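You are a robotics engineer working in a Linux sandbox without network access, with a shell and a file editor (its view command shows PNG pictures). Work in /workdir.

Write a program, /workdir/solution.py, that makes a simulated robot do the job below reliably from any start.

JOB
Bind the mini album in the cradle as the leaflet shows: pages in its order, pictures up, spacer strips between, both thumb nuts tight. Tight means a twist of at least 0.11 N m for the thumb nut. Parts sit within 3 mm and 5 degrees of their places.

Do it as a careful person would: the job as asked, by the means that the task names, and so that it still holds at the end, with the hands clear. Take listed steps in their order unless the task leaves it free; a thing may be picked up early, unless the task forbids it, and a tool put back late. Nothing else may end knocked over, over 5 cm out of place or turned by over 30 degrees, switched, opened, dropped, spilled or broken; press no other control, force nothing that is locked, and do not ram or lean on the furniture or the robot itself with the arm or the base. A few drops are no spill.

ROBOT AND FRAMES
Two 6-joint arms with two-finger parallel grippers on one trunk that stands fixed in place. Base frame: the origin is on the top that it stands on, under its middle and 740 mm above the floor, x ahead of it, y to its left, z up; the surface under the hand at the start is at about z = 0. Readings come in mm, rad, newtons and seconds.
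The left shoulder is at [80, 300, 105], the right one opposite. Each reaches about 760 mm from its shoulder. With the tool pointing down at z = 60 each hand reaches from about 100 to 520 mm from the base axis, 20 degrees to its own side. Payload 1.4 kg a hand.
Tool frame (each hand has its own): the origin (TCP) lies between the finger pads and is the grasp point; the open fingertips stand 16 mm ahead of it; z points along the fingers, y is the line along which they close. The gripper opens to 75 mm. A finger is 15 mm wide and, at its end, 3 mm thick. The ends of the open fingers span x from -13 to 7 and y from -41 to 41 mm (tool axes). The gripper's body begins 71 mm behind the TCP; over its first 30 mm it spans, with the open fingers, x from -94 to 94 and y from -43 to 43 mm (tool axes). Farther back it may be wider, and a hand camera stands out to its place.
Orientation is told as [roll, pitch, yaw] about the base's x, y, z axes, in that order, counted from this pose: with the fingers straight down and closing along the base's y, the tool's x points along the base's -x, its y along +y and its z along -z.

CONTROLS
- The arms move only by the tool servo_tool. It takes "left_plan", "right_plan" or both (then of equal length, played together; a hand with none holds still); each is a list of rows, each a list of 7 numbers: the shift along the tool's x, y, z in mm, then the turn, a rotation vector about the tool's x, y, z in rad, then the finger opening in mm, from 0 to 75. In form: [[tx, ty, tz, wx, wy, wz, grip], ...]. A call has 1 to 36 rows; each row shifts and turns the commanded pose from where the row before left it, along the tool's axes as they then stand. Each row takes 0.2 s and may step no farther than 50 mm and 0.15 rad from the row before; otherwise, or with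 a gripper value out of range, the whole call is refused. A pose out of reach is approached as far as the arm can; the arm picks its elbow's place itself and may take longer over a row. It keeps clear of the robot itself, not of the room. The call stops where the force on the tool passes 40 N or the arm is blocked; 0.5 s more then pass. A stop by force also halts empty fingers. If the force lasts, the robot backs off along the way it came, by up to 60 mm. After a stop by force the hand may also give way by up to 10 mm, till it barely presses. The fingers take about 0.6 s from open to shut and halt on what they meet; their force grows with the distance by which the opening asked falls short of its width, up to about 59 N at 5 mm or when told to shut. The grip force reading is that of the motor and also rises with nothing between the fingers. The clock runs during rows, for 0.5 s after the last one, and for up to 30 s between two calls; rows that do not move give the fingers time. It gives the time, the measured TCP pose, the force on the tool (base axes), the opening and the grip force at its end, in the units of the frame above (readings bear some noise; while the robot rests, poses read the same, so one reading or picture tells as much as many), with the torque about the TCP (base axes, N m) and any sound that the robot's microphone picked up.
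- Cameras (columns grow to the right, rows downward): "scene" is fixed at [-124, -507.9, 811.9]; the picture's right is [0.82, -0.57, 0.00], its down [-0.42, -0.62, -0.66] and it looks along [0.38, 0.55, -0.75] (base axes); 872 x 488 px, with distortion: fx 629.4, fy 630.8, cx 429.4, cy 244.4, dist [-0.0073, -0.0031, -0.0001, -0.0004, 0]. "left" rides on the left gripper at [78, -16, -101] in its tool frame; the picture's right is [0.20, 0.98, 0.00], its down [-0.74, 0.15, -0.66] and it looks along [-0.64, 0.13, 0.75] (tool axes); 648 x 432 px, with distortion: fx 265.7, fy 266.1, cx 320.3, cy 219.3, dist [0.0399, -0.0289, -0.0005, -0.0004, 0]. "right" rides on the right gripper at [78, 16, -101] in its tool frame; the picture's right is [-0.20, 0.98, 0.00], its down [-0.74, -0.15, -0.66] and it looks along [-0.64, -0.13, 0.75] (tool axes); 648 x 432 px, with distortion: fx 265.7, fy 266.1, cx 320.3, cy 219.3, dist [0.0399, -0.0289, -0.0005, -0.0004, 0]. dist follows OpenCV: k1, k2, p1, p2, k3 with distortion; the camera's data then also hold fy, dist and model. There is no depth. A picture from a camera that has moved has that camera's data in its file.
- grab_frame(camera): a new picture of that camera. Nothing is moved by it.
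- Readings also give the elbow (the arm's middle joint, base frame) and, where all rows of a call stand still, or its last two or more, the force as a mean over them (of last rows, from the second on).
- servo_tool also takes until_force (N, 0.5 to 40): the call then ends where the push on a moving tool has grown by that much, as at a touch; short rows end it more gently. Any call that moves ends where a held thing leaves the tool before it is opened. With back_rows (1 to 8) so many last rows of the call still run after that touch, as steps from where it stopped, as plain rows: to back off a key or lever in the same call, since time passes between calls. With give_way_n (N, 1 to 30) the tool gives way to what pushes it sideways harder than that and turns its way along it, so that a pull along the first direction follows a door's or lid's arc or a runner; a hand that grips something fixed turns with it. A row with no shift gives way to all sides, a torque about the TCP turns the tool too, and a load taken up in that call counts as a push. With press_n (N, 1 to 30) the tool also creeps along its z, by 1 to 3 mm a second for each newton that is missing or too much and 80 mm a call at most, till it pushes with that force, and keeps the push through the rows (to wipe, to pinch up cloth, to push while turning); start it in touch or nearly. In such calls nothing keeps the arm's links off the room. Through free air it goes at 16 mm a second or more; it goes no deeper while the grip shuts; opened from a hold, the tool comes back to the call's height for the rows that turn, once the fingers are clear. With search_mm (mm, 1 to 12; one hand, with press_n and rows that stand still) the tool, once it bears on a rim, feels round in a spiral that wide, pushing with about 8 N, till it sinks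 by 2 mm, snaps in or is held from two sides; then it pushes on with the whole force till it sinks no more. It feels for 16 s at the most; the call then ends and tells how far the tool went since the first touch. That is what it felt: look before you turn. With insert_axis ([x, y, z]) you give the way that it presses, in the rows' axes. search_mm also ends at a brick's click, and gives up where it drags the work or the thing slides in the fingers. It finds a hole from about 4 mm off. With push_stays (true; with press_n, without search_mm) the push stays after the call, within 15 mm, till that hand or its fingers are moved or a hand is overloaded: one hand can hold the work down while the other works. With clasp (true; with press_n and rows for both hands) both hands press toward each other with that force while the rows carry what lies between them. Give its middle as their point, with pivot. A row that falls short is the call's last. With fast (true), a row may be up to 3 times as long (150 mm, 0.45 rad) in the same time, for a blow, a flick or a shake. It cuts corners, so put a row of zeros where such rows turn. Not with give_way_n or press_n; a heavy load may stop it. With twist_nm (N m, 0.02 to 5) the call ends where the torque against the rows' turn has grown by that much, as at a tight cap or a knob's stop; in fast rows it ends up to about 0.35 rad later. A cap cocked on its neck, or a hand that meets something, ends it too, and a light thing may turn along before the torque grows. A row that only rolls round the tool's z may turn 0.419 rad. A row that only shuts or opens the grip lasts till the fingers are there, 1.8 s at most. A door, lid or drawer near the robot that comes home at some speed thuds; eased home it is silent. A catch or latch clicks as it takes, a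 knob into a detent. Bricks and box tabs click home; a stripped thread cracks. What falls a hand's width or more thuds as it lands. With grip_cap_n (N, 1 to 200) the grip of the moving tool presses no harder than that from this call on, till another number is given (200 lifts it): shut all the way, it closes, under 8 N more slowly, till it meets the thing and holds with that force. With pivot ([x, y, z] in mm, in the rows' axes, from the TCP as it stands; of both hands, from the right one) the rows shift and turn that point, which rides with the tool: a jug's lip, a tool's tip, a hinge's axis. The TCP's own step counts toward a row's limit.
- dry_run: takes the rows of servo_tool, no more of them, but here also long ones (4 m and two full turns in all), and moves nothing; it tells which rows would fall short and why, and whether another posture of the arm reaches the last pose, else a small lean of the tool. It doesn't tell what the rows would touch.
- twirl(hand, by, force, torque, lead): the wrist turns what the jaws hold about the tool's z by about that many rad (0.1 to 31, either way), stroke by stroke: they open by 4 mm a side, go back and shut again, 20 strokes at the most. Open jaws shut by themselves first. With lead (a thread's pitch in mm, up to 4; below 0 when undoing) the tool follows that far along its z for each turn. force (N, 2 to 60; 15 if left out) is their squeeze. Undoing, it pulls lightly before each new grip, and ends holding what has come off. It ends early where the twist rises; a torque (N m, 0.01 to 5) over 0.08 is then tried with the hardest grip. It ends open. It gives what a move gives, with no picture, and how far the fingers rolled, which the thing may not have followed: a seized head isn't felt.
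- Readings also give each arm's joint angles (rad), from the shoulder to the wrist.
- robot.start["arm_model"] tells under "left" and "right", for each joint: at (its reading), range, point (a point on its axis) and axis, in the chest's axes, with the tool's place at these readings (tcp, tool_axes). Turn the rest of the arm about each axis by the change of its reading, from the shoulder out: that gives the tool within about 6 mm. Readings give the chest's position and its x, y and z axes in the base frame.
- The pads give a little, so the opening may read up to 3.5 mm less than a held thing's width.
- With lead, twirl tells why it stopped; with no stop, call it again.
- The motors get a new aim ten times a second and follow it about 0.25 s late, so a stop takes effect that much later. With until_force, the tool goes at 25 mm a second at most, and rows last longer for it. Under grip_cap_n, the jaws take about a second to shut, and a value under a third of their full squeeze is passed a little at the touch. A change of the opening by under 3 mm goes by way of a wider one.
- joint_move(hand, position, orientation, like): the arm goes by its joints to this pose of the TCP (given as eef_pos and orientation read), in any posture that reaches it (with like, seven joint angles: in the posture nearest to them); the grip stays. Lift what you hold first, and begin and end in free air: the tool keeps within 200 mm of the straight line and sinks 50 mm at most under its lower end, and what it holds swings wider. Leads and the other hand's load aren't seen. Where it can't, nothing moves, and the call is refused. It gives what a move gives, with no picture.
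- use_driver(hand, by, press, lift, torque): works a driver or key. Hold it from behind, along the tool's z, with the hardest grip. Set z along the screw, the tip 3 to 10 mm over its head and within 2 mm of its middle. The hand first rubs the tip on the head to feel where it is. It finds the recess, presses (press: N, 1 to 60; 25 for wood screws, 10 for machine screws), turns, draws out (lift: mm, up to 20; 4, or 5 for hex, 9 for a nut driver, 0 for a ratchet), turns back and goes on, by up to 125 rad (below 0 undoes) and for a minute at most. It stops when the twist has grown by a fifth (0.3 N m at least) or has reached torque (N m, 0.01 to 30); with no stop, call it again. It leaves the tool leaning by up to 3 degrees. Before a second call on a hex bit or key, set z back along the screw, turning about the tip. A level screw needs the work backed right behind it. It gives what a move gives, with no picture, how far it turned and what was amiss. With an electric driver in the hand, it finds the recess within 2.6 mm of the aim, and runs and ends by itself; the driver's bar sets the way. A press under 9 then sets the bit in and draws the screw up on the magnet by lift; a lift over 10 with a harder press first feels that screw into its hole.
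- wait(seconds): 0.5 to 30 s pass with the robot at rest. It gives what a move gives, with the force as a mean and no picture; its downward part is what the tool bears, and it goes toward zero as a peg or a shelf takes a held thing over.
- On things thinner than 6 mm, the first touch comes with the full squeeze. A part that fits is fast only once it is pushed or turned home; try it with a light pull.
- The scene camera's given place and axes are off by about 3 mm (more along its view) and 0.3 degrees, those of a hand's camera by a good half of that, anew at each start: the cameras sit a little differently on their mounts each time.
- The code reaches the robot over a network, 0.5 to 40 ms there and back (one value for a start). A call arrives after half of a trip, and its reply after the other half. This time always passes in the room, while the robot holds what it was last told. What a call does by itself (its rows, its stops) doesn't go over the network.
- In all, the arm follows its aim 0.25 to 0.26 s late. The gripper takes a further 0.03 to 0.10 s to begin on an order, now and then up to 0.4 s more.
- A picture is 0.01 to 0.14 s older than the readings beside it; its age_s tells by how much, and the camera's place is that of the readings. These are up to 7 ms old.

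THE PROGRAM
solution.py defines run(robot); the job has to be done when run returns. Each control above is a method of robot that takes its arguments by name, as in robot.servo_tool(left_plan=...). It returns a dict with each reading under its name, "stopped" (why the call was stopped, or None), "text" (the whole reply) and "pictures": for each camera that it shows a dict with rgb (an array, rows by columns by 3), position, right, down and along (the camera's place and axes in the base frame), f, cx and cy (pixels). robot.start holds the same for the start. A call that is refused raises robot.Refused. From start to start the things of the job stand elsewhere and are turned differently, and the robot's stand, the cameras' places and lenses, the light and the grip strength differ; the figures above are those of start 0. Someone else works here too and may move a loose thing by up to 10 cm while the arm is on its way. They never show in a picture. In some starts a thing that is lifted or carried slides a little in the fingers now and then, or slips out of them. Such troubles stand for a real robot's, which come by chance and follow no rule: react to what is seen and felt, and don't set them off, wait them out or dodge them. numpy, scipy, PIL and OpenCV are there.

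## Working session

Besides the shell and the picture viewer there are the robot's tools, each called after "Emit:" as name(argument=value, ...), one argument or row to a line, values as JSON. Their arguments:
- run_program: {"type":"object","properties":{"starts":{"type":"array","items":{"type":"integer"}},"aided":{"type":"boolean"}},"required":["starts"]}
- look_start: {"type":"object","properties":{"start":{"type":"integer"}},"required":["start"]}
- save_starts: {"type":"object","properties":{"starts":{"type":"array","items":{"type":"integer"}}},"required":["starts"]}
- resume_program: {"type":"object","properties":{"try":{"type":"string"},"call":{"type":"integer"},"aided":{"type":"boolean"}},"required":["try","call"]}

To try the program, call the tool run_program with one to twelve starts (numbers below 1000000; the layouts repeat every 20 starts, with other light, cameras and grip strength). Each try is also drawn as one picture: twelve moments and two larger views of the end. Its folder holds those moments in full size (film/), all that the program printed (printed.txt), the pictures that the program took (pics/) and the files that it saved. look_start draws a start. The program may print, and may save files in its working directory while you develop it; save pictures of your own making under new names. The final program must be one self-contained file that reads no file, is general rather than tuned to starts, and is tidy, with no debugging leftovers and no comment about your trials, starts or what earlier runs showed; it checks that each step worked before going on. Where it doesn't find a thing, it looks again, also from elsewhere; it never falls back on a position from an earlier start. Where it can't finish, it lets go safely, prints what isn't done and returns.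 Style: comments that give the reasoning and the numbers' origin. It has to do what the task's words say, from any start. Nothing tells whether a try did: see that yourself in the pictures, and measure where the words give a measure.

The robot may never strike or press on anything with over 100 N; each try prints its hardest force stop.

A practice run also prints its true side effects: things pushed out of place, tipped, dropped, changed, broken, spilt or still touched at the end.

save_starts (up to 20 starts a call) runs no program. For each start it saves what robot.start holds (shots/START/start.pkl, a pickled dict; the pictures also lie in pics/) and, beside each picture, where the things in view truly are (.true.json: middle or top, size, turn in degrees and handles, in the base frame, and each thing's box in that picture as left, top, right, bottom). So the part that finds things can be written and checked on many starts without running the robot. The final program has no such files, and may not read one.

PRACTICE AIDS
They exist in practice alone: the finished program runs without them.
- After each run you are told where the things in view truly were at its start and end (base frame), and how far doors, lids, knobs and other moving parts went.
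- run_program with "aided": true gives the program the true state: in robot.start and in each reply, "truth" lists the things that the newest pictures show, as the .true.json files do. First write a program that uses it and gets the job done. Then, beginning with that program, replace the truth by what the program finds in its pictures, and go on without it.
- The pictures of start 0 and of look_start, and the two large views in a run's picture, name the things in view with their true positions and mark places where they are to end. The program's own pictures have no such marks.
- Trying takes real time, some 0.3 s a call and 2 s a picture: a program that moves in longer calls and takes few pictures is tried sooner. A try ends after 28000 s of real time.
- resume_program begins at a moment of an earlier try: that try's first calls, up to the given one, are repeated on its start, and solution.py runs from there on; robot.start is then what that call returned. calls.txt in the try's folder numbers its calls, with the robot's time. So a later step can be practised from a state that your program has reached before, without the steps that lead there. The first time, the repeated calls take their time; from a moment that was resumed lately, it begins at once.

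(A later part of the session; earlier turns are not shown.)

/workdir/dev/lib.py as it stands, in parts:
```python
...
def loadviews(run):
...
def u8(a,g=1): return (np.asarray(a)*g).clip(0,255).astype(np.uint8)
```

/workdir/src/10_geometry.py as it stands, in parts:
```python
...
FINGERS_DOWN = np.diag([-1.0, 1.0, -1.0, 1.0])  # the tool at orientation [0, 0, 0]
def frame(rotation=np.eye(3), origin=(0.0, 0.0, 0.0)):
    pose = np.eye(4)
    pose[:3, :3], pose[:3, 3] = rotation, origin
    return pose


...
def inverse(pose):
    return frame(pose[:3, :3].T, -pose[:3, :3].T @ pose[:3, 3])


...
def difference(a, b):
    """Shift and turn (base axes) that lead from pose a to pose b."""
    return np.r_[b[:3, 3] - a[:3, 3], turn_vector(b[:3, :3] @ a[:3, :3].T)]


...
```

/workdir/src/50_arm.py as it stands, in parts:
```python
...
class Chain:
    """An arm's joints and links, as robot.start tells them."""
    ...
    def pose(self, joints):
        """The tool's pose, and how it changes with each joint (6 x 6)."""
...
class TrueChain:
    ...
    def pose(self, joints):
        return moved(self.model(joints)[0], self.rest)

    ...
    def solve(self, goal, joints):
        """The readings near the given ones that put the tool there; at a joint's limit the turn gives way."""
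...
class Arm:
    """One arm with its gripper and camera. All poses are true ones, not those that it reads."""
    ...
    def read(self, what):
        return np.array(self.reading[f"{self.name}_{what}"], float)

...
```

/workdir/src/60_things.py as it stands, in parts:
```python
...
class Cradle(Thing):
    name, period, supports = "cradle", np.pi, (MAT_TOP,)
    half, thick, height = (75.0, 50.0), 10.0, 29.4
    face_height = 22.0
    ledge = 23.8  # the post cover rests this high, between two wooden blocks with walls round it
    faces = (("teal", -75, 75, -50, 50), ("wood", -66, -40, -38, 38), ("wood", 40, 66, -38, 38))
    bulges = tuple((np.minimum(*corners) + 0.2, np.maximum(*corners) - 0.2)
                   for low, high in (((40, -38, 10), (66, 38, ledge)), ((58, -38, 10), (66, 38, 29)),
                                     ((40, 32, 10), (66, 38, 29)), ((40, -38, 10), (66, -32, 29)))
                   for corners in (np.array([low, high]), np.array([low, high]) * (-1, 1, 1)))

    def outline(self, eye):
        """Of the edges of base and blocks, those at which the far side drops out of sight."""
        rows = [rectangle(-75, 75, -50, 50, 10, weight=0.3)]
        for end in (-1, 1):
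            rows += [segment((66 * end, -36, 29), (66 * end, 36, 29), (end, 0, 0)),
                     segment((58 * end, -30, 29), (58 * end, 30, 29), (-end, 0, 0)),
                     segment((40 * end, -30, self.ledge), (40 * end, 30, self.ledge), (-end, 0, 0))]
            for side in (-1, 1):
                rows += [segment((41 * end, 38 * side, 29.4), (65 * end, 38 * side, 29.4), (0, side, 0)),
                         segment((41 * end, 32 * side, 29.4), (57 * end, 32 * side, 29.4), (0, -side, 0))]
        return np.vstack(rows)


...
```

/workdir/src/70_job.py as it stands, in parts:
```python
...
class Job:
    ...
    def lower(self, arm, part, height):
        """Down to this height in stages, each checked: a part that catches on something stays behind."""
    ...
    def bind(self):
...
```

```bash
cd /workdir; cat src/40_edges.py src/65_leaflet.py; cat dev/lib.py dev/hooks.py dev/run0.py build.py; cat runs/007_start0/calls.txt | tail -30; ls runs/007_start0 runs/007_start0/film
```

```text
# ---------------------------------------------------------------------------
# Fitting a thing's edges to pictures
# ---------------------------------------------------------------------------
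# An edge sample is one row: point (3), tangent (3), outward direction (3),
# polarity (+1 brighter outside, -1 darker outside, 0 either) and weight.

def segment(a, b, outward, polarity=0, weight=1.0, count=None):
    a, b = np.array(a, float), np.array(b, float)
    count = count or max(2, int(np.linalg.norm(b - a) / 2.5))
    points = a + (b - a) * ((np.arange(count) + 0.5) / count)[:, None]
    return np.c_[points, np.tile(np.r_[unit(b - a), outward, polarity, weight], (count, 1))]


def circle(x, y, z, radius, polarity=0, weight=1.0, count=20):
    angle = np.arange(count) * 2 * np.pi / count
    out = np.c_[np.cos(angle), np.sin(angle), np.zeros(count)]
    return np.c_[out * radius + (x, y, z), np.cross(UP, out), out, np.tile((polarity, weight), (count, 1))]


def rectangle(x0, x1, y0, y1, z, polarity=0, weight=1.0, corner=2.5):
    """The four sides, without the rounded corners."""
    return np.vstack([segment((x0 + corner, y0, z), (x1 - corner, y0, z), (0, -1, 0), polarity, weight),
                      segment((x0 + corner, y1, z), (x1 - corner, y1, z), (0, 1, 0), polarity, weight),
                      segment((x0, y0 + corner, z), (x0, y1 - corner, z), (-1, 0, 0), polarity, weight),
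                      segment((x1, y0 + corner, z), (x1, y1 - corner, z), (1, 0, 0), polarity, weight)])


def cylinder_sides(x, y, z0, z1, radius, eye, weight=1.0, count=None):
    """The two outlines of an upright cylinder as seen from the eye."""
    toward = np.array([eye[0] - x, eye[1] - y, 0.0])
    graze = np.arccos(min(radius / np.linalg.norm(toward), 1.0))
    rows = []
    for side in (-1, 1):
        out = turn(UP * side * graze) @ unit(toward)
        rows.append(segment(out * radius + (x, y, z0), out * radius + (x, y, z1), out, 0, weight, count))
    return np.vstack(rows)


def hidden(points, eye, boxes):
    """Which points lie behind any of the boxes (pose, low corner, high corner)."""
    result = np.zeros(len(points), bool)
    for pose, low, high in boxes:
        back = inverse(pose)
        start, way = carry(back, points), carry(back, eye) - carry(back, points)
        way = np.where(np.abs(way) < 1e-9, 1e-9, way)
        a, b = (np.array(low) - start) / way, (np.array(high) - start) / way
        enter, leave = np.minimum(a, b).max(1), np.maximum(a, b).min(1)
        result |= (leave > np.maximum(enter, 0.002)) & (enter < 1)
    return result


def find_edges(view, rows, pose, reach):
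    """Look across each sample for the nearest clear edge, within reach pixels.

    Gives the rows in view, their pixel normals, the found pixels and the edges' steepness.
    """
    points = carry(pose, rows[:, :3])
    uv = view.pixels(points)
    along = unit(view.pixels(points + 0.1 * rows[:, 3:6] @ pose[:3, :3].T) - uv)
    normal = np.c_[-along[:, 1], along[:, 0]]
    outward = view.pixels(points + 0.1 * rows[:, 6:9] @ pose[:3, :3].T) - uv
    normal *= np.where((normal * outward).sum(1) < 0, -1, 1)[:, None]
    keep = view.shows(uv, 4) & view.shows(uv + 2 * normal) & view.shows(uv - 2 * normal)
    rows, uv, normal = rows[keep], uv[keep], normal[keep]
    if not len(rows):
        return rows, normal, uv, np.zeros(0)
    steps = np.arange(-reach - 1, reach + 1.01, 0.5)
    profile = view.colours(uv[:, None] + steps[:, None] * normal[:, None])
    slope = profile[:, 2:] - profile[:, :-2]
    steep = np.sqrt((slope ** 2).mean(2))
    steep[slope.sum(2) * rows[:, 9:10] < 0] = 0
    steps = steps[1:-1]
    peak = (steep[:, 1:-1] >= steep[:, :-2]) & (steep[:, 1:-1] > steep[:, 2:])
    merit = np.sqrt(steep[:, 1:-1]) * peak * np.exp(-0.5 * (steps[1:-1] / (0.7 * reach)) ** 2)
    best, index = merit.argmax(1) + 1, np.arange(len(rows))
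    before, top, after = (steep[index, best + k] for k in (-1, 0, 1))
    offset = steps[best] + 0.25 * (before - after) / np.minimum(before - 2 * top + after, -1e-6)
    found = merit.max(1) > 0
    return rows, normal, uv + np.where(found, offset, 0)[:, None] * normal, top * found


Fit = namedtuple("Fit", "pose share count")  # share: of the samples in view, those that met an edge


def fit(edges, views, guess, leeway, boxes=(), reaches=(6, 4, 3, 2, 2)):
    """Move a thing from the guess until its edges, edges(eye), lie on those of the pictures.

    leeway: how far the guess may be off along and about the thing's own axes (6 numbers).
    """
    pose, leeway = guess.copy(), np.asarray(leeway, float)
    share = count = 0
    for reach in reaches:
        matches = []
        for view in views:
            rows = edges(carry(inverse(pose), view.eye))
            rows = rows[~hidden(carry(pose, rows[:, :3]), view.eye, boxes)]
            match = find_edges(view, rows, pose, reach)
            if len(match[0]):
                matches.append((view, *match))
        if not matches:
            return Fit(pose, 0.0, 0)
        for scale in np.array([0.6, 0.4, 0.25]) * reach:
            off = inverse(guess) @ pose
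            normal_matrix = np.diag(1 / leeway ** 2)
            gradient = np.r_[off[:3, 3], turn_vector(off[:3, :3])] / leeway ** 2
            met = count = 0
            for view, rows, normal, found, steep in matches:
                points = carry(pose, rows[:, :3])
                uv = view.pixels(points)
                error = ((uv - found) * normal).sum(1)
                slope = np.stack([((view.pixels(points + 0.05 * axis) - uv) * normal).sum(1) / 0.05
                                  for axis in pose[:3, :3].T], 1).clip(-20, 20)
                jacobian = np.c_[slope, np.cross(rows[:, :3], slope)]
                # An edge of 8 grey levels a pixel is found about as well as any; neighbouring
                # samples share their errors, so each counts as good to only about a pixel.
                weight = rows[:, 10] * np.minimum(steep / 8, 1) ** 2 / (1 + (error / scale) ** 2) ** 2
                normal_matrix += (jacobian * weight[:, None]).T @ jacobian
                gradient += jacobian.T @ (weight * error)
                met += np.sum((np.abs(error) < 0.9) & (steep > 2.0))
                count += len(rows)
            step = -np.linalg.solve(normal_matrix, gradient)
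            pose = pose @ frame(turn(step[3:]), step[:3])
            share = met / count
    return Fit(pose, share, count)
# ---------------------------------------------------------------------------
# The leaflet
# ---------------------------------------------------------------------------

PAGE_COLOURS = ("red", "yellow", "green", "blue")
# The steps stand five to a row, 78 mm apart, in rows 82 mm apart. Steps 4, 6, 8 and 10 add a page.
PAGE_STEPS = [(-82 * ((step - 1) // 5), -78 * ((step - 1) % 5)) for step in (4, 6, 8, 10)]


def page_order(views, mat):
    """The pages' colours in the order of the leaflet's steps, or None if they are not plain.

    A step draws its new part in full colour over the faded earlier ones: a page shows as a bar
    of about 40 x 5 mm that sinks a little to the right, with blank paper above it.
    """
    # The sheet stands some 25 mm behind the mat and leans back by 25 degrees; x runs up it, y to the left.
    sheet = mat @ frame(turn((0, np.radians(-65), 0)), (MAT_HALF[0] + 25, 0, -MAT_TOP)) @ shift(170)
    up, left = np.mgrid[-14:15, -20:21]
    bar, above = (np.abs(up - 0.15 * left - height) < 2.5 for height in (0, 9))
    strength = {name: np.zeros((301, 601)) for name in PAGE_COLOURS}
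    for view in views:
        colours, seen, _ = view.plan(sheet, 150, 300, 1.0)
        if not seen.any():
            continue
        logs = np.log(colours.clip(0) / np.median(colours[seen], axis=0) + 0.15)
        hue = np.stack([logs[..., 0] - logs[..., 1], logs[..., 2] - logs[..., 1]], -1)
        blank = cv2.filter2D(np.exp(logs.mean(-1)).clip(0, 0.9) / 0.9, -1, above / above.sum()) ** 3
        for name in PAGE_COLOURS:
            way = unit(np.array(COLOURS[name][:2]))
            pure = (hue @ way - 1.5 * np.abs(hue @ (way[1], -way[0]))).clip(0, 0.6) * seen
            bars = ndimage.maximum_filter(cv2.filter2D(pure, -1, bar / bar.sum()) * blank, 15)
            strength[name] = np.maximum(strength[name], bars)
    # An order is as good as its weakest page, wherever the sheet's steps are laid on the pictures.
    offsets = np.array(PAGE_STEPS) - PAGE_STEPS[2]
    shifted = {(name, k): ndimage.shift(strength[name], -offset, order=0)
               for name in PAGE_COLOURS for k, offset in enumerate(offsets)}
    (second, _), (best, order) = sorted((np.min([shifted[name, k] for k, name in enumerate(order)], 0).max(), order)
                                        for order in permutations(PAGE_COLOURS))[-2:]
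    return order if best > max(0.05, 2 * second) else None
import glob,pickle,sys
for _f in sorted(glob.glob('/workdir/src/[0-9]*.py')): exec(compile(open(_f).read(),_f,'exec'))
from mont import mont
np.set_printoptions(precision=2,suppress=True,linewidth=200)
def calviews(s):
    am,log=pickle.load(open(f'/workdir/runs/004_start{s}/log.pkl','rb')); _,loc=pickle.load(open(f'/workdir/dev/loc{s}.pkl','rb'))
    out={}
    for k,h,tag,r,p0,R0,p,R,i in loc:
        if tag in('small','rot'): continue
        c=View(log[k][2]['pictures'][h]); c.pose=frame(R,p); c.r=r; c.h=h; c.tag=tag; out[k]=c
    return out
def overlay(view,items,sc=4,pad=12,gain=1.3,rot=True,box=None):
    """items: (rows,pose)"""
    uvs=[view.pixels(carry(T,r[:,:3])) for r,T in items]
    a=np.vstack(uvs); a=a[np.all((a>0)&(a<view.size),1)]
    lo=np.maximum(a.min(0)-pad,0).astype(int); hi=np.minimum(a.max(0)+pad,view.size).astype(int)
    if box: lo,hi=np.array(box[:2]),np.array(box[2:])
    im=cv2.resize(np.clip(view.rgb[lo[1]:hi[1],lo[0]:hi[0]]*gain,0,255).astype(np.uint8),None,fx=sc,fy=sc,interpolation=cv2.INTER_CUBIC)
    for k,uv in enumerate(uvs):
        for p in uv[view.shows(uv)]: cv2.circle(im,tuple(np.round(((p-lo+.5)*sc-.5)*16).astype(int)),14,[(0,255,0),(255,0,255),(0,255,255)][k%3],-1,cv2.LINE_AA,4)
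    return im[::-1,::-1].copy() if rot else im
def loadviews(run):
    import os
    L=pickle.load(open(f'/workdir/runs/{run}/views.pkl','rb')); out=[]
    for k,d in enumerate(L):
        v=View.__new__(View); v.rgb=cv2.imdecode(d['rgb'],1).astype(np.float32); v.soft=cv2.GaussianBlur(v.rgb,(0,0),.6); v.size=np.array(v.rgb.shape[1::-1])
        v.focal,v.centre,v.dist=d['lens']; v.free=np.unpackbits(d['free']).reshape(v.rgb.shape[:2]); v.index=k
        for a in d:
            if a not in('rgb','lens','free'): setattr(v,a,d[a])
        out.append(v)
    return out
def u8(a,g=1): return (np.asarray(a)*g).clip(0,255).astype(np.uint8)
import pickle, time, sys, traceback
np.set_printoptions(precision=2, suppress=True, linewidth=200)
LOG = []
_look = Arm.look
def _logged_look(self, *a, **k):
    view = _look(self, *a, **k)
    f = sys._getframe(1)
    view.index = len(LOG)
    LOG.append(dict(h=self.name, rgb=cv2.imencode('.png', view.rgb.astype(np.uint8))[1], lens=(view.focal, view.centre, view.dist), pose=view.pose, told=view.told,
                    free=np.packbits(view.free), sure=view.sure, mat_colour=view.mat_colour, mount=self.mount, opening=self.opening, tool=self.pose, mat=self.mat,
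                    where=f.f_code.co_name + '<' + f.f_back.f_code.co_name, clock=self.reading['clock']))
    return view
Arm.look = _logged_look
def save_log():
    pickle.dump(LOG, open('views.pkl', 'wb'))
NOTES = open('notes.txt', 'w')
def note(*a):
    def f(x):
        if isinstance(x, np.ndarray) and x.shape == (6,) and a[0] not in ('line up', 'lower'): x = x * [1, 1, 1, 57.3, 57.3, 57.3]
        return '%.2f' % x if isinstance(x, float) else ' '.join(str(x).split())
    print('#%d' % (len(LOG) - 1), *map(f, a), file=NOTES, flush=True)
def save_state(job, name):
    robot = job.robot; job.robot = None
    for a in job.arms: a.robot = None
    pickle.dump(job.__dict__ if 0 else flat(job), open(name, 'wb'))
    job.robot = robot
    for a in job.arms: a.robot = robot
def flat(job):
    return dict(mat=job.mat, album=job.album.pose, things=[t.pose for t in job.things], parts=[job.things.index(p) for p in job.album.parts],
                working=job.working and job.working.name,
                arms=[dict(chain=a.chain.__dict__, true={k: v for k, v in a.true.__dict__.items() if k != 'chain'},
                           own={k: v for k, v in a.__dict__.items() if k in ('name', 'side', 'reading', 'command', 'grip', 'mat', 'told_mount', 'mount', 'sightings')}) for a in job.arms])
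def run(robot):
    job = Job(robot)
    try:
        job.bind()
    except Exception:
        print(traceback.format_exc()[-600:])
    save_state(job, 'state.pkl')
    save_log()
import glob,sys
files=sorted(glob.glob('/workdir/src/[0-9]*.py'))+['/workdir/dev/'+a for a in sys.argv[1:]]
parts=[open(f).read().strip('\n') for f in files]
open('/workdir/solution.py','w').write('\n\n\n'.join(parts)+'\n')
compile(open('/workdir/solution.py').read(),'solution.py','exec'); print('built',len(open('/workdir/solution.py').read().split('\n')),'lines')
12 12.6 s grab_frame
13 14.1 s servo_tool
14 14.1 s grab_frame
15 15.6 s servo_tool
16 15.6 s grab_frame
17 28.3 s servo_tool
18 28.3 s grab_frame
19 29.8 s servo_tool
20 29.8 s grab_frame
21 34.9 s servo_tool
22 36.2 s servo_tool
23 36.2 s grab_frame
24 39.7 s servo_tool
25 39.7 s grab_frame
26 41.7 s servo_tool
27 43.0 s servo_tool
28 43.0 s grab_frame
29 47.3 s servo_tool
30 47.3 s grab_frame
31 48.9 s servo_tool
32 49.6 s servo_tool
33 49.6 s grab_frame
34 50.4 s servo_tool
35 50.4 s grab_frame
36 51.2 s servo_tool
37 51.2 s grab_frame
38 52.1 s servo_tool
39 52.1 s grab_frame
40 53.3 s servo_tool
41 53.3 s grab_frame
runs/007_start0:
calls.txt
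film
film.png
notes.txt
pics
printed.txt
solution.py
state.pkl
views.pkl

runs/007_start0/film:
00_0s.png
01_5s.png
02_5s.png
03_13s.png
04_28s.png
05_35s.png
06_35s.png
07_42s.png
08_47s.png
09_53s.png
10_53s.png
11_53s.png
```

```bash
cd /workdir; python - <<'E'
import json
d=json.load(open('shots/0/pics/000_scene.true.json')) if __import__('os').path.exists('shots/0/pics/000_scene.true.json') else None
import glob
print(glob.glob('shots/0/*')+glob.glob('shots/0/pics/*'))
print(json.dumps(d)[:3500])
E
```

```text
['shots/0/start.pkl', 'shots/0/pics', 'shots/0/pics/000_scene.png', 'shots/0/pics/000_left.json', 'shots/0/pics/000_left.png', 'shots/0/pics/000_scene.json', 'shots/0/pics/000_scene.true.json', 'shots/0/pics/000_right.true.json', 'shots/0/pics/000_right.png', 'shots/0/pics/000_left.true.json', 'shots/0/pics/000_right.json']
{"time_s": 0.0, "things": [{"name": "binding cradle", "centre": [230.0, 20.0, 23.0], "size": [150.0, 100.0, 30.0], "yaw": -90.0, "tilt": 0, "foot_top_z": [8.0, 38.0], "box": [376, 235, 477, 327]}, {"name": "post cover", "centre": [225.0, -295.0, 42.0], "size": [114.0, 60.0, 44.0], "yaw": -90.0, "tilt": 0, "foot_top_z": [20.0, 64.0], "box": [528, 396, 600, 479]}, {"name": "spacer strip", "centre": [182.0, -145.0, 22.0], "size": [110.0, 20.0, 4.0], "yaw": -89.0, "tilt": 0, "foot_top_z": [20.0, 24.0], "box": [434, 336, 489, 398]}, {"name": "album page", "centre": [335.0, 181.0, 23.0], "size": [119.0, 58.0, 6.0], "yaw": -87.0, "tilt": 0, "foot_top_z": [20.0, 26.0], "box": [392, 169, 455, 217]}, {"name": "spacer strip", "centre": [236.0, -145.0, 22.0], "size": [110.0, 20.0, 4.0], "yaw": -92.0, "tilt": 0, "foot_top_z": [20.0, 24.0], "box": [465, 317, 505, 367]}, {"name": "album page", "centre": [225.0, 331.0, 23.0], "size": [119.0, 58.0, 6.0],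 "yaw": -89.0, "tilt": 0, "foot_top_z": [20.0, 26.0], "box": [302, 147, 357, 192]}, {"name": "spacer strip", "centre": [290.0, -145.0, 22.0], "size": [110.0, 20.0, 4.0], "yaw": -90.0, "tilt": 0, "foot_top_z": [20.0, 24.0], "box": [492, 302, 515, 331]}, {"name": "album page", "centre": [335.0, 331.0, 23.0], "size": [119.0, 58.0, 6.0], "yaw": -91.0, "tilt": 0, "foot_top_z": [20.0, 26.0], "box": [353, 128, 406, 170]}, {"name": "spacer strip", "centre": [344.0, -145.0, 22.0], "size": [110.0, 20.0, 4.0], "yaw": -88.0, "tilt": 0, "foot_top_z": [20.0, 24.0]}, {"name": "album page", "centre": [225.0, 181.0, 23.0], "size": [119.0, 58.0, 6.0], "yaw": -93.0, "tilt": 0, "foot_top_z": [20.0, 26.0], "box": [342, 192, 400, 246]}, {"name": "spacer strip", "centre": [398.0, -145.0, 22.0], "size": [110.0, 20.0, 4.0], "yaw": -91.0, "tilt": 0, "foot_top_z": [20.0, 24.0]}, {"name": "patterned cover", "centre": [335.0, -295.0, 22.0], "size": [114.0, 60.0, 3.0], "yaw": -92.0, "tilt": 0, "foot_top_z": [20.0, 23.0], "box": [571, 353, 658, 432]}, {"name": "thumb nut", "centre": [360.0, 55.0, 14.0], "size": [20.0, 20.0, 12.0], "yaw": 90.0, "tilt": 0, "foot_top_z": [8.0, 20.0], "box": [471, 226, 482, 239]}, {"name": "thumb nut", "centre": [351.0, -30.0, 14.0], "size": [20.0, 20.0, 12.0], "yaw": -4.0, "tilt": 0, "foot_top_z": [8.0, 20.0], "box": [497, 260, 510, 273]}, {"name": "drying rest", "centre": [280.0, 335.0, 14.0], "size": [98.0, 210.0, 12.0], "yaw": -90.0, "tilt": 0, "foot_top_z": [8.0, 20.0], "box": [294, 127, 415, 200]}, {"name": "drying rest", "centre": [280.0, -295.0, 14.0], "size": [98.0, 210.0, 12.0], "yaw": -90.0, "tilt": 0, "foot_top_z": [8.0, 20.0], "box": [522, 348, 664, 486]}]}
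```

View /workdir/runs/007_start0/film/11_53s.png

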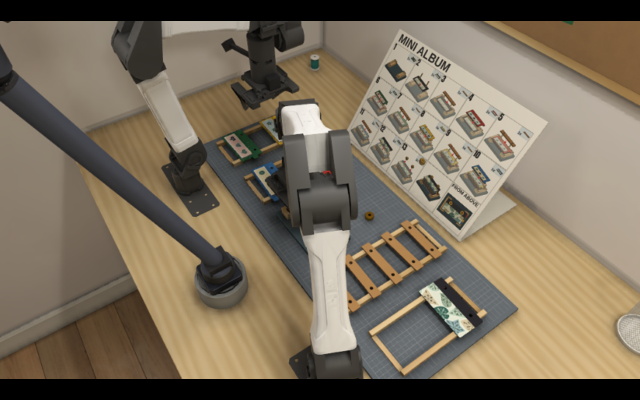

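```bash
cd /workdir/dev; cat mont.py; python - <<'E'
from lib import *
V=loadviews('007_start0')
import pickle
st=pickle.load(open('/workdir/runs/007_start0/state.pkl','rb'))
print(st['album'], st['things'][0], st['things'][1])
ims=[cv2.resize(u8(V[k].rgb[::-1,::-1],1.3)[60:360,120:520],None,fx=1.6,fy=1.6,interpolation=cv2.INTER_CUBIC) for k in (14,19)]
cv2.imwrite('/tmp/a.png',np.hstack(ims)[...,::-1])
E
```

```text
import sys
from PIL import Image, ImageDraw
def mont(files,out,cols=2,scale=1.0,rot=True,crop=None):
    ims=[]
    for f in files:
        im=Image.open(f).convert('RGB') if isinstance(f,str) else Image.fromarray(f)
        if crop: im=im.crop(crop)
        if rot: im=im.rotate(180)
        im=im.resize((int(im.width*scale),int(im.height*scale)),Image.LANCZOS)
        if isinstance(f,str): ImageDraw.Draw(im).text((3,3),f.split('/')[-1],fill=(255,255,0))
        ims.append(im)
    w=max(i.width for i in ims);h=max(i.height for i in ims)
    W=Image.new('RGB',(w*cols,h*((len(ims)+cols-1)//cols)))
    for k,im in enumerate(ims): W.paste(im,((k%cols)*w,(k//cols)*h))
    W.save(out)
if __name__=='__main__':
    mont(sys.argv[5:],sys.argv[1],int(sys.argv[2]),float(sys.argv[3]),bool(int(sys.argv[4])))
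[[ -0.     1.    -0.   229.64]
 [ -1.    -0.     0.    21.43]
 [  0.     0.     1.    31.55]
 [  0.     0.     0.     1.  ]] [[  0.    -1.    -0.   229.65]
 [  1.     0.     0.    21.42]
 [ -0.    -0.     1.     7.75]
 [  0.     0.     0.     1.  ]] [[ -0.     1.    -0.   229.16]
 [ -1.    -0.    -0.    20.45]
 [ -0.     0.     1.    35.03]
 [  0.     0.     0.     1.  ]]
```

View /tmp/a.png

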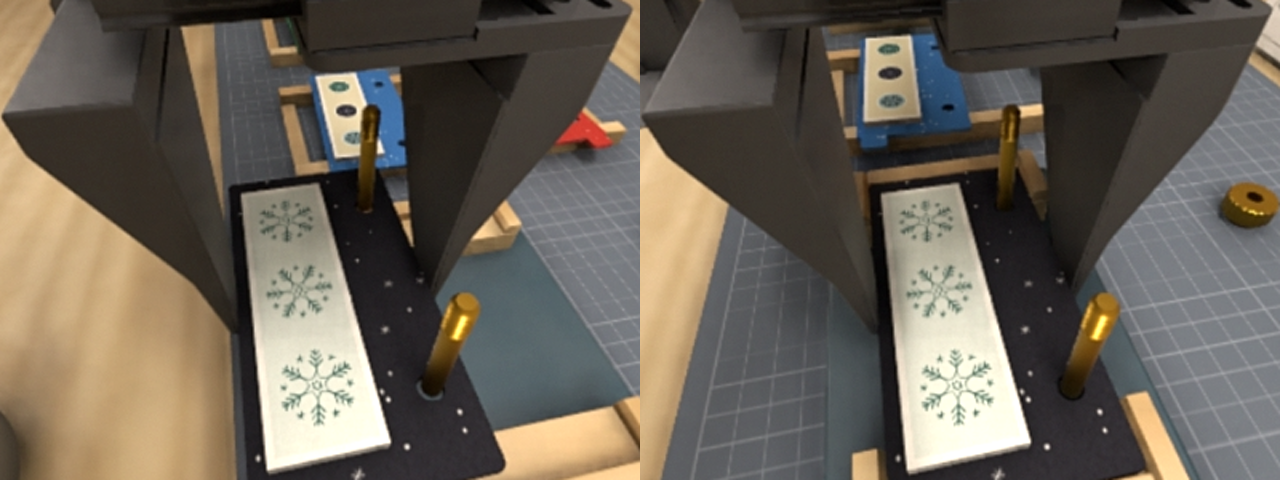

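```bash
cd /workdir; python - <<'E'
import re
p='src/60_things.py'; s=open(p).read()
s=s.replace("ledge = 23.8 ","ledge = 26.0 ")
open(p,'w').write(s)
E
cat > dev/hooks.py <<'E'
import pickle, time, sys, traceback, io, os
np.set_printoptions(precision=2, suppress=True, linewidth=200)
LOG = []
class Counting:
    def __init__(self, robot, n=0):
        self.robot, self.n, self.start, self.Refused, self.truth = robot, n, robot.start, robot.Refused, None
        self.clock = 0
    def __getattr__(self, name):
        f = getattr(self.robot, name)
        def call(**k):
            self.n += 1
            r = f(**k)
            if 'truth' in r: self.truth = r['truth']
            if 'clock' in r: self.clock = r['clock']
            if r.get('stopped'): note('STOP', name, r['stopped'])
            m = [l for l in r.get('text', '').split('\n') if 'sound' in l.lower() or 'heard' in l.lower()]
            if m or name == 'twirl': note('TEXT', name, m if name != 'twirl' else r['text'][:400])
            return r
        return call
ROBOT = None
_look = Arm.look
def _logged_look(self, *a, **k):
    view = _look(self, *a, **k)
    f = sys._getframe(1)
    view.index = len(LOG)
    LOG.append(dict(h=self.name, rgb=cv2.imencode('.png', view.rgb.astype(np.uint8))[1], lens=(view.focal, view.centre, view.dist), pose=view.pose, told=view.told,
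                    free=np.packbits(view.free), sure=view.sure, mat_colour=view.mat_colour, mount=self.mount, opening=self.opening, tool=self.pose, mat=self.mat,
                    where=f.f_code.co_name + '<' + f.f_back.f_code.co_name, clock=self.reading['clock'], truth=ROBOT.truth, call=ROBOT.n,
                    in_hand=self.in_hand, load=self.load and self.load.name, joints=self.joints))
    return view
Arm.look = _logged_look
def save_log():
    pickle.dump(LOG, open('views.pkl', 'wb'))
NOTES = open('notes.txt', 'w')
def note(*a):
    def f(x):
        if isinstance(x, np.ndarray) and x.shape == (6,) and a[0] not in ('line up', 'lower'): x = x * [1, 1, 1, 57.3, 57.3, 57.3]
        return '%.2f' % x if isinstance(x, float) else ' '.join(str(x).split())
    print('#%d c%d %.0fs' % (len(LOG) - 1, ROBOT.n, ROBOT.clock), *map(f, a), file=NOTES, flush=True)
class _P(pickle.Pickler):
    def persistent_id(self, obj):
        if isinstance(obj, type) and globals().get(obj.__name__) is obj and obj.__module__ == __name__: return obj.__name__
        if isinstance(obj, Counting): return '@robot'
        if isinstance(obj, View): return '@none'
class _U(pickle.Unpickler):
    def persistent_load(self, pid):
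        return ROBOT if pid == '@robot' else None if pid == '@none' else globals()[pid]
def save_state(job, tag=''):
    os.makedirs('states', exist_ok=True)
    readings = [a.reading for a in job.arms]
    for a in job.arms: a.reading = {k: v for k, v in a.reading.items() if k != 'pictures'}
    _P(open('state_%d.pkl' % ROBOT.n, 'wb')).dump(job)
    note('STATE', ROBOT.n, tag)
def load_state(run, call):
    return _U(open(f'/workdir/runs/{run}/state_{call}.pkl', 'rb')).load()
def true_of(thing):
    t = ROBOT.truth or []
    t = t['things'] if isinstance(t, dict) else t
    t = [x for x in t if x['name'].split()[-1] == thing.name.split()[-1]]
    if not t: return None
    x = min(t, key=lambda x: np.linalg.norm(np.array(x['centre'][:2]) - thing.pose[:2, 3]))
    return x['centre'], x['yaw'], x['tilt'], x['foot_top_z']
E
cat > dev/run0.py <<'E'
_add = Job.add
def _logged_add(self, part):
    save_state(self, part.name)
    _add(self, part)
    note('TRUE', true_of(part), part.pose[:3, 3])
Job.add = _logged_add
def run(robot):
    global ROBOT
    ROBOT = Counting(robot)
    job = Job(ROBOT)
    try:
        job.bind()
    except Exception:
        print(traceback.format_exc()[-600:])
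    save_state(job, 'end')
    save_log()
E
sed -i "/os.makedirs('states'/d" dev/hooks.py
python build.py hooks.py run0.py
```

```text
built 1394 lines
```

Emit:
run_program(
  starts=[0],
  aided=true,
)

```text
start 0: the program ran to its end; ended at 54 s after 41 calls; force stops 0; side effects: album back is still touched; picture: runs/008_start0/film.png
truly, at the start (base frame, mm): binding cradle middle [230.0, 20.0, 23.0], turned -90.0 degrees; post cover middle [225.0, -295.0, 42.0], turned -90.0 degrees; spacer strip middle [182.0, -145.0, 22.0], turned -89.0 degrees; album page middle [335.0, 181.0, 23.0], turned -87.0 degrees; spacer strip middle [236.0, -145.0, 22.0], turned -92.0 degrees; album page middle [225.0, 331.0, 23.0], turned -89.0 degrees; spacer strip middle [290.0, -145.0, 22.0], turned -90.0 degrees; album page middle [335.0, 331.0, 23.0], turned -91.0 degrees; spacer strip middle [344.0, -145.0, 22.0], turned -88.0 degrees; album page middle [225.0, 181.0, 23.0], turned -93.0 degrees; spacer strip middle [398.0, -145.0, 22.0], turned -91.0 degrees; patterned cover middle [335.0, -295.0, 22.0], turned -92.0 degrees; thumb nut middle [360.0, 55.0, 14.0], turned 90.0 degrees; thumb nut middle [351.0, -30.0, 14.0], turned -4.0 degrees; drying rest middle [280.0, 335.0, 14.0], turned -90.0 degrees; drying rest middle [280.0, -295.0, 14.0], turned -90.0 degrees
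truly, at the end (base frame, mm): binding cradle middle [230.0, 20.0, 23.0], turned -90.0 degrees; post cover middle [231.0, 20.0, 59.0], turned -90.0 degrees; spacer strip middle [182.0, -145.0, 22.0], turned -89.0 degrees; album page middle [335.0, 181.0, 23.0], turned -87.0 degrees; spacer strip middle [236.0, -145.0, 22.0], turned -92.0 degrees; album page middle [225.0, 331.0, 23.0], turned -89.0 degrees; spacer strip middle [290.0, -145.0, 22.0], turned -90.0 degrees; album page middle [335.0, 331.0, 23.0], turned -91.0 degrees; spacer strip middle [344.0, -145.0, 22.0], turned -88.0 degrees; album page middle [225.0, 181.0, 23.0], turned -93.0 degrees; spacer strip middle [398.0, -145.0, 22.0], turned -91.0 degrees; patterned cover middle [335.0, -295.0, 22.0], turned -92.0 degrees; thumb nut middle [360.0, 55.0, 14.0], turned 90.0 degrees; thumb nut middle [351.0, -30.0, 14.0], turned -4.0 degrees; project board middle [290.0, 20.0, 4.0], turned -90.0 degrees; drying rest middle [280.0, 335.0, 14.0], turned -90.0 degrees
run
    job.bind()
    ~~~~~~~~^^
  File "solution.py", line 1309, in bind
    self.add(self.post_cover)
    ~~~~~~~~^^^^^^^^^^^^^^^^^
  File "solution.py", line 1381, in _logged_add
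    _add(self, part)
    ~~~~^^^^^^^^^^^^
  File "solution.py", line 1291, in add
    self.seat_post_cover(arm)
    ~~~~~~~~~~~~~~~~~~~~^^^^^
  File "solution.py", line 1273, in seat_post_cover
    self.lower(arm, part, 0.5)
    ~~~~~~~~~~^^^^^^^^^^^^^^^^
  File "solution.py", line 1259, in lower
    raise Trouble(f"the {part.name} caught on its way down")
<run_path>.Trouble: the post cover caught on its way down
```

```bash
cd /workdir; cat runs/008_start0/notes.txt | tail -22;  cd dev; python - <<'E'
from lib import *
V=loadviews('008_start0')
for v in V[13:]:
    t=[x for x in v.truth if x['name']=='post cover']
    print(v.index, v.tool[:3,3], (v.pose@inverse(v.mount))[:3,3], (v.tool@v.in_hand)[:3,3], t and (t[0]['centre'],t[0]['foot_top_z'],t[0]['tilt']))
E
```

```text
#10 c20 31s album option 89.79 0.00
#10 c20 31s album option -90.21 0.00
#10 c20 31s STATE 20 post cover
#10 c20 31s PLAN post cover right 0.00 [ 1. -0. 0.]
#11 c23 37s lying post cover True 0.93 294 [-0.24 0.13 -0.18 -0.01 -0.11 -0.08]
#12 c25 40s lying post cover True 0.91 280 [-0.07 0.02 -0.14 -0.03 -0.07 0.03]
#12 c25 40s grasp error [ 0.37 -0.2 -0.18]
#12 c26 42s shut 59.40 17.3
#13 c28 44s held post cover True 0.95 240 [-0.26 0.01 -0.07 0.38 -0.11 -0.05] 59.40 [-0.4 -0.2 -3. ]
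#14 c30 48s held post cover True 0.93 240 [ 0.15 -0.01 -0.11 0.08 0.07 -0. ] 59.40 [ 0.1 -0.5 2.2]
#14 c30 48s cradle 0.71 178 [ 0.04 0.3 -0.06 0.03 -0.05 -0.05]
#15 c33 50s held post cover True 0.92 241 [ 0.09 -0.03 -0.02 0.14 0.16 0.01] 59.40 [-0.3 1.2 1.7]
#15 c33 50s line up [ 1.28 -0.04 2.04 1.28 -0.04 1.76]
#16 c35 51s held post cover True 0.94 240 [ 0.03 0.01 -0.08 0. 0.12 0.03] 59.40 [3. 5.1 0.1]
#16 c35 51s line up [ 1.26 -0. 2.34 1.03 -0. 1.98]
#17 c37 52s held post cover True 0.91 240 [-0.1 0.03 0.05 -0.11 -0.33 -0.02] 59.40 [ 0.9 1.4 -2.9]
#17 c37 52s line up [ 0.45 -0.47 0.49 0.29 -0.47 0.89]
#18 c39 53s held post cover True 0.90 240 [ 0. 0. 0. 0. -0. -0.01] 59.40 [-0.1 0.2 -3.9]
#18 c39 53s line up [ 0.29 -0.32 -0.43 0.16 -0.32 0.04]
#19 c41 54s held post cover True 0.83 241 [ 0.75 -0.01 -0.31 0.24 -0.23 -0.09] 59.40 [-0.2 1.6 0.7]
#19 c41 54s lower 0.50 True [-0.25 1.45 -3.76 -0.44 1.45 -3.18]
#19 c41 54s STATE 41 end
13 [ 224.12 -292.72   50.04] [ 224.12 -292.72   50.04] [ 224.11 -293.41   37.46] ([226.0, -294.0, 60.0], [38.0, 81.0], 0)
14 [171.86  21.67  81.74] [171.86  21.67  81.74] [171.79  21.2   69.22] ([172.0, 20.0, 91.0], [69.0, 113.0], 0)
15 [228.42  22.16  52.98] [228.42  22.16  52.98] [228.25  21.58  40.57] ([229.0, 21.0, 62.0], [40.0, 84.0], 1)
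16 [228.56  22.08  52.63] [228.56  22.08  52.63] [228.43  21.42  40.24] ([229.0, 21.0, 62.0], [40.0, 84.0], 1)
17 [229.34  22.4   54.16] [229.34  22.4   54.16] [229.22  21.77  41.85] ([230.0, 21.0, 63.0], [41.0, 86.0], 1)
18 [229.48  22.25  55.03] [229.48  22.25  55.03] [229.34  21.74  42.67] ([230.0, 21.0, 64.0], [42.0, 87.0], 1)
19 [230.01  21.24  49.86] [230.01  21.24  49.86] [229.9  20.7  37.5] ([231.0, 20.0, 59.0], [37.0, 81.0], 0)
```

```bash
cd /workdir/dev; cat data0.py; sed -n 1,200p /workdir/runs/004_start0/solution.py | grep -n "small" ; tail -60 /workdir/runs/004_start0/solution.py; python - <<'E'
import pickle
am,log=pickle.load(open('/workdir/runs/004_start0/log.pkl','rb'))
print(len(log)); 
for k in (0,1,2,3): print(log[k][0],log[k][1] if len(str(log[k][1]))<300 else '...', list(log[k][2].keys()))
E
```

```text
from grid import *
def views(s):
    am,log=pickle.load(open(f'/workdir/runs/004_start{s}/log.pkl','rb')); _,loc=pickle.load(open(f'/workdir/dev/loc{s}.pkl','rb'))
    out={}
    for k,h,tag,r,p0,R0,p,R,i in loc:
        c=Cam(log[k][2]['pictures'][h]); c.p0,c.R0=c.p,c.R; c.p,c.R=p,R; c.r=r; c.h=h; out[k]=c
    return out
def axes(yaw):
    a=np.radians(yaw); return np.array([np.cos(a),np.sin(a),0]),np.array([np.sin(a),-np.cos(a),0])
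37:            go(h,np.array([230,20,72])+d,[0,0,-s*Q],tag='small')
import numpy as np, cv2, pickle, time
from scipy.spatial.transform import Rotation as Rot
R0=np.diag([-1.,1.,-1.])
def rpy(o): return Rot.from_euler('xyz',o).as_matrix()@R0
def pose(r,h): return np.array(r[h+'_eef_pos'],float), rpy(r[h+'_orientation'])
def rows_to(p,R,p1,R1,grip,step=40,ang=0.13,n=1):
    w=Rot.from_matrix(R.T@R1).as_rotvec()
    n=int(max(n,np.ceil(np.linalg.norm(p1-p)/step),np.ceil(np.linalg.norm(w)/ang)))
    out=[];Rk=R
    for k in range(n):
        out.append([*map(float,Rk.T@(p1-p)/n),*map(float,w/n),float(grip)])
        Rk=Rk@Rot.from_rotvec(w/n).as_matrix()
    return out
def run(robot):
    r=robot.start; log=[]
    cmd={h:pose(r,h) for h in('left','right')}
    def go(h,p,o,g=75,pic=True,tag='',cam=None):
        nonlocal r
        p=np.array(p,float);R=rpy(o)
        r=robot.servo_tool(**{h+'_plan':rows_to(*cmd[h],p,R,g)})
        cmd[h]=(p,R)
        pm,Rm=pose(r,h)
        if np.linalg.norm(pm-p)>6 or 'short' in r['text']:
            print('SHORT',h,p,o,'->',r[h+'_eef_pos'],r[h+'_orientation'],r['stopped'],[l for l in r['text'].split('\n') if 'short' in l]); cmd[h]=(pm,Rm)
        if pic:
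            g=robot.grab_frame(camera=cam or h)
            log.append((cam or h,{k:v for k,v in r.items() if k!='truth'},g,tag,p,o))
    Q=np.pi/2
    for h,s in(('left',1),('right',-1)):
        if h=='left': P=[(335,331),(225,331),(225,181),(335,181),(355,50),(230,20)]
        else: P=[(335,-295),(225,-295),(182,-145),(290,-145),(380,-145),(355,-20),(230,20)]
        for x,y in P:
            go(h,[x,y,100],[0,0,-s*Q],tag='hi')
            if not(h=='right' and y==-295 and x==225) and x!=230: go(h,[x,y,62],[0,0,-s*Q],tag='lo')
        go(h,[230,20,72],[0,0,-s*Q],tag='lo')
        for d in [(1,0,0),(2,0,0),(3,0,0),(2,0,0),(1,0,0),(0,0,0),(0,1,0),(0,2,0),(0,3,0),(0,2,0),(0,1,0),(0,0,0),(0,0,1),(0,0,2),(0,0,3),(0,0,2),(0,0,1),(0,0,0)]:
            go(h,np.array([230,20,72])+d,[0,0,-s*Q],tag='small')
        for o in[(.02,0,0),(.04,0,0),(.02,0,0),(0,0,0),(0,.02,0),(0,.04,0),(0,.02,0),(0,0,0),(0,0,.02),(0,0,.04),(0,0,.02),(0,0,0)]:
            go(h,np.array([230,20,72]),np.array([0,0,-s*Q])+o,tag='rot')
        for y in(-2.9,-2.2,-.8,0,.8): go(h,[230,20,80],[0,0,s*y],tag='yaw')
        for g in (50,20,0): go(h,[300,20,80],[0,0,0],g=g,tag='grip')
        go(h,[300,s*300,130],[0,0,0],pic=False)
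    go('right',[300,-40,60],[0,0,0],pic=False)
    go('left',[300,140,60],[0,0,-Q],tag='side')
    go('right',[300,-40,60],[0,0,Q],tag='side',cam='left')
    go('right',[300,-40,60],[0,0,Q],g=20,tag='side',cam='left')
    pickle.dump((robot.start['arm_model'],log),open('log.pkl','wb'))
104
left ... ['stopped', 'text', 'taken', 'pictures']
left ... ['stopped', 'text', 'taken', 'pictures']
left ... ['stopped', 'text', 'taken', 'pictures']
left ... ['stopped', 'text', 'taken', 'pictures']
```

```bash
cd /workdir/dev; python - <<'E'
from lib import *
for s in (0,18):
  am,log=pickle.load(open(f'/workdir/runs/004_start{s}/log.pkl','rb'))
  start={'arm_model':am,'chest axes':log[0][1]['chest axes'],'chest position':log[0][1]['chest position']}
  ch={h:Chain(start,h) for h in('left','right')}
  prev=None
  for h,r,g,tag,p,o in log:
    if h!='right' or tag in('side','grip') or (s==18 and tag in('small','rot')): continue
    q=np.array(r[h+'_joint angles'])[Chain.TURNING]
    read=frame(Rotation.from_euler('xyz',r[h+'_orientation']).as_matrix(),r[h+'_eef_pos'])@FINGERS_DOWN
    cmd=frame(Rotation.from_euler('xyz',o).as_matrix(),p)@FINGERS_DOWN
    T,J=ch[h].pose(q)
    lag=np.linalg.solve(J,difference(read,cmd))
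    dq=q-prev if prev is not None else q*0; prev=q
    print(s,tag[:3],np.round(1000*dq).astype(int),'lag',np.round(1000*lag,1),'off',np.round(difference(T,read)[:3],1))
E
```

```text
0 hi [0 0 0 0 0 0] lag [  1.5  -8.3   9.6 -10.3   0.7  -5.3] off [-0.2 -0.1 -0.1]
0 lo [   0   23  123 -150    0    0] lag [  1.2  -4.4  12.1 -12.6   0.9  -5.6] off [-0.1  0.1 -0. ]
0 hi [ 108 -447  227  216   -4   94] lag [ 5.9 -5.3  4.6  1.6  2.9 13.1] off [ 0.2 -0.3  0.3]
0 hi [ 736  235 -173  -57   -5  736] lag [ 2.8  3.3 -0.5 -8.7  9.3 10.1] off [ 0.4  0.1 -0.1]
0 lo [   2   27  125 -157    0    4] lag [ 0.4  6.2  2.8 -8.5  8.6  5.6] off [ 0.2 -0.2  0.1]
0 hi [-311  244 -387  143    4 -300] lag [ 2.4  2.1 -6.1  4.3  5.  -2.3] off [ 0.2  0.3 -0.2]
0 lo [   4   26  115 -140    0    2] lag [-0.5  4.1  0.9 -4.6  5.  -4.2] off [ 0.2 -0.1 -0. ]
0 hi [-155  253 -478  222    1 -156] lag [-1.3  4.6 -1.9 -2.3  4.4 -6.1] off [ 0.1 -0.6 -0.1]
0 lo [   0   19  120 -136    0    2] lag [-1.9  1.8  5.3 -8.6  3.3 -6.7] off [ 0.1 -0.6 -0.4]
0 hi [ 274  267 -562  291   -3  262] lag [-0.7 -0.   3.3 -2.3  6.3  6.5] off [ 0.1 -0.4 -0.6]
0 lo [   0   -8  171 -153    0    1] lag [-0.9  0.2  0.7 -7.1  6.6  4.3] off [0.2 0.  0.5]
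0 hi [ 301 -166  112   47   -2  301] lag [-0.5 -2.5  1.3 -0.9  9.   6.7] off [-0.1 -0.3 -0.6]
0 lo [   0   -2  108 -105    0    1] lag [-0.3  4.8 -2.3 -4.2  8.1  5. ] off [ 0.1 -0.4 -0.3]
0 sma [0 2 0 0 0 0] lag [-2.9  4.7 -3.5 -4.5  7.2  2.3] off [ 0.1 -0.3  0.1]
0 sma [-1  2 -5  0  0  0] lag [-3.   3.5  0.3 -4.5  8.5  0.3] off [ 0.4 -0.3  0.1]
0 sma [-4  0  0  0  0 -1] lag [-1.6  3.3  1.  -5.5  9.4 -1.4] off [0.2 0.2 0.2]
0 sma [ 0  0  2 -2  0  1] lag [-0.6  2.4 -1.5 -3.8  8.6  0.6] off [-0.3 -0.2 -0.2]
0 sma [ 4  0 -2  0  0  0] lag [-0.8  0.6  3.2 -4.9  9.4  2.4] off [ 0.  -0.5 -0.2]
0 sma [1 0 5 0 0 0] lag [-0.6  0.2  1.2 -5.3  8.1  4.7] off [ 0.  -0.2  0.4]
0 sma [ 0  0 -3  2  0  0] lag [-0.2  2.2 -0.6 -3.6  9.   5. ] off [-0.1  0.5 -0.1]
0 sma [ 2  3 -7  0  0  2] lag [-0.6  4.3 -0.5 -2.3  8.5  6.6] off [0.1 0.  0.1]
0 sma [ 0  4 -9  2  0  0] lag [-0.4  4.7  1.5 -0.2  8.4  6.8] off [-0.1  0.4 -0. ]
0 sma [0 0 4 0 0 0] lag [-1.   2.2  3.4 -2.3  9.3  6.2] off [-0.1  0.4  0.4]
0 sma [-2 -2 10 -2  0  0] lag [ 0.6 -0.7 -1.1 -2.6  9.   5.9] off [0.1 0.1 0. ]
0 sma [ 0 -4  4  0  0  0] lag [-1.1 -2.7  2.5 -5.9  8.2  3.1] off [ 0.   0.2 -0.3]
0 sma [ 0 -1  0  0  0  0] lag [-1.3 -0.3 -1.2 -1.9  7.2  3. ] off [0.1 0.2 0.3]
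0 sma [0 0 0 0 0 0] lag [-1.1  0.2 -5.5  1.9  7.2  3.2] off [0.1 0.  0.4]
0 sma [ 0 -2 -4  3  0  0] lag [-1.5 -0.3 -4.3  1.2  7.2  2.7] off [-0.2 -0.1 -0.2]
0 sma [0 2 2 0 0 0] lag [-1.3 -0.3 -1.6 -1.5  7.2  3. ] off [0.2 0.4 0.6]
0 sma [ 0 -2  3 -1  0  0] lag [-0.7  0.6 -2.6 -4.1  8.2  3.5] off [ 0.1  0.  -0.2]
0 sma [ 0  2  0 -2  0  0] lag [-0.1  1.6 -0.6 -5.3  9.   4.1] off [ 0.1 -0.1  0.4]
0 rot [ -5   5 -10  10  -7  -3] lag [-2.6  3.1 -1.5 -3.  -1.8 -0.4] off [0.2 0.2 0.1]
0 rot [ -8   5 -11   6 -16  -4] lag [-2.3  8.8 -7.3  5.8 -5.4 -6.2] off [ 0.  -0.4 -0.1]
0 rot [ 5 -2  7 -4  9  2] lag [-0.2  0.1  0.6 -5.1  4.6  0.1] off [-0.2 -0.3 -0.3]
0 rot [  8  -7  16 -16  16   3] lag [-0.5 -2.3  1.  -4.5  7.3  4.8] off [-0.   0.   0.3]
0 rot [  4  13 -23  21  10   6] lag [-1.2  4.5 -2.2 -0.4  5.3  2. ] off [-0.1 -0.1  0.3]
0 rot [  3  17 -26  23   9   1] lag [-1.4  7.  -5.4  4.4  3.7  5.9] off [-0.3 -0.3 -0.4]
0 rot [ -3 -10  23 -16  -5   0] lag [-0.7 -1.4 -1.5 -3.8  0.2  0.4] off [ 0.3 -0.   0.1]
0 rot [ -2 -20  23 -26  -2   0] lag [-2.5 -2.5  2.5 -5.5 -4.8 -2.3] off [-0.1 -0.1 -0.2]
0 rot [  4  -5   8  -3  -3 -12] lag [-3.4  2.9 -4.  -0.3 -1.7 -8.2] off [0.5 0.2 0.2]
0 rot [  0   0  -1   0  -2 -19] lag [-1.3  0.3 -0.  -2.1 -0.9 -7.1] off [ 0.6 -0.   0. ]
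0 rot [-2  2 -4  3  0  5] lag [-1.7  1.3  0.4 -3.5 -0.9  6.5] off [ 0.5 -0.   0.2]
0 rot [-2  0 -2 -2  0 21] lag [-2.2  3.5 -0.6 -2.9  0.   3. ] off [-0.1 -0.5  0.4]
0 yaw [   70  -187   241   -48     2 -1248] lag [-2.  -3.   1.9 -4.  -0.6 -8. ] off [ 0.2  0.  -0. ]
0 yaw [ -16  107 -155   41    0  672] lag [-4.4  4.4 -1.1 -1.5 -1.1  1.6] off [0.  0.3 0.3]
0 yaw [-136   96 -136   46   -2 1262] lag [-2.3 -2.5  2.8 -3.8 -1.2  5.7] off [ 0.2 -0.   0.5]
0 yaw [-70 -86 129 -40   0 731] lag [-2.2  0.9 -4.3 -2.4 -0.3  2.8] off [0.5 0.2 0.1]
0 yaw [ -21 -129  176  -51    0  781] lag [-0.1 -2.3  3.2 -5.  -0.3  5.9] off [ 0.2 -0.1  0.1]
18 hi [0 0 0 0 0 0] lag [-2.4 -6.6  7.7 -6.4 -1.  -9.2] off [ 0.  -0.1  0.5]
18 lo [   0   19  127 -150    0    0] lag [ -4.2   1.2   4.9  -8.5  -1.6 -10. ] off [-0.1  0.2  0.2]
18 hi [ 111 -441  219  219   -4  103] lag [-2.1 -6.7  6.   3.2  1.3  1.1] off [0.5 0.  0.5]
18 hi [ 730  242 -177  -62   -5  730] lag [ 0.5 -3.1  2.2 -3.9  7.7  4.7] off [-0.3 -0.4 -0.1]
18 lo [   0   34  129 -164   -2    1] lag [ 0.2 -7.1  3.3  3.6  8.1  2.4] off [ 0.  -0.2  0.4]
18 hi [-311  232 -399  166    5 -301] lag [ 2.5  1.   6.6 -7.1  3.6 -3.2] off [-0.   0.2  0.3]
18 lo [   2   24  122 -146    0    1] lag [  0.3   2.7   7.4 -10.3   2.8  -5.5] off [-0.2  0.   0.2]
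18 hi [-160  248 -473  225    2 -162] lag [ 5.2  8.5 -0.5 -9.7  1.1 -0.6] off [ 0.1 -0.4  0. ]
18 lo [   1   21  119 -138    2    2] lag [  3.2   4.2  10.9 -16.8   1.1  -2.6] off [-0.1  0.3  0.6]
18 hi [ 281  263 -554  290   -5  272] lag [-3.   6.7 -2.1 -5.9  4.3  2.2] off [-0.2  0.4 -0.2]
18 lo [  -1   -7  170 -161    0    2] lag [ 0.1  5.9 -6.2 -1.5  5.   0.3] off [ 0.3 -0.1  0.2]
18 hi [ 301 -165  118   47   -2  298] lag [-1.4  4.  -9.3  2.3  6.3  1.9] off [-0.5 -0.   0.4]
18 lo [   2   -2  100 -101    0    2] lag [-2.2  8.2 -3.3 -6.   7.2  1. ] off [-0.2 -0.  -0. ]
18 yaw [   68  -175   230   -51     7 -1253] lag [-0.8 -7.9  9.4 -7.5 -0.7 -5.8] off [-0.1 -0.3  0.3]
18 yaw [ -15  107 -155   42    2  677] lag [-2.9 -0.2  4.2 -2.4 -1.1 -0.9] off [-0.1  0.1  0.2]
18 yaw [-135   92 -135   47   -2 1260] lag [-1.7 -6.7  9.3 -7.5  1.2  4.3] off [-0.4  0.  -0.4]
18 yaw [-70 -82 126 -42   0 731] lag [-4.1 -4.9  5.2 -5.6 -1.1  4.9] off [-0.5  0.   0.1]
18 yaw [ -21 -132  183  -52    0  786] lag [-0.8 -2.4  3.9 -3.5  0.4  0.3] off [-0.4  0.3  0.6]
```

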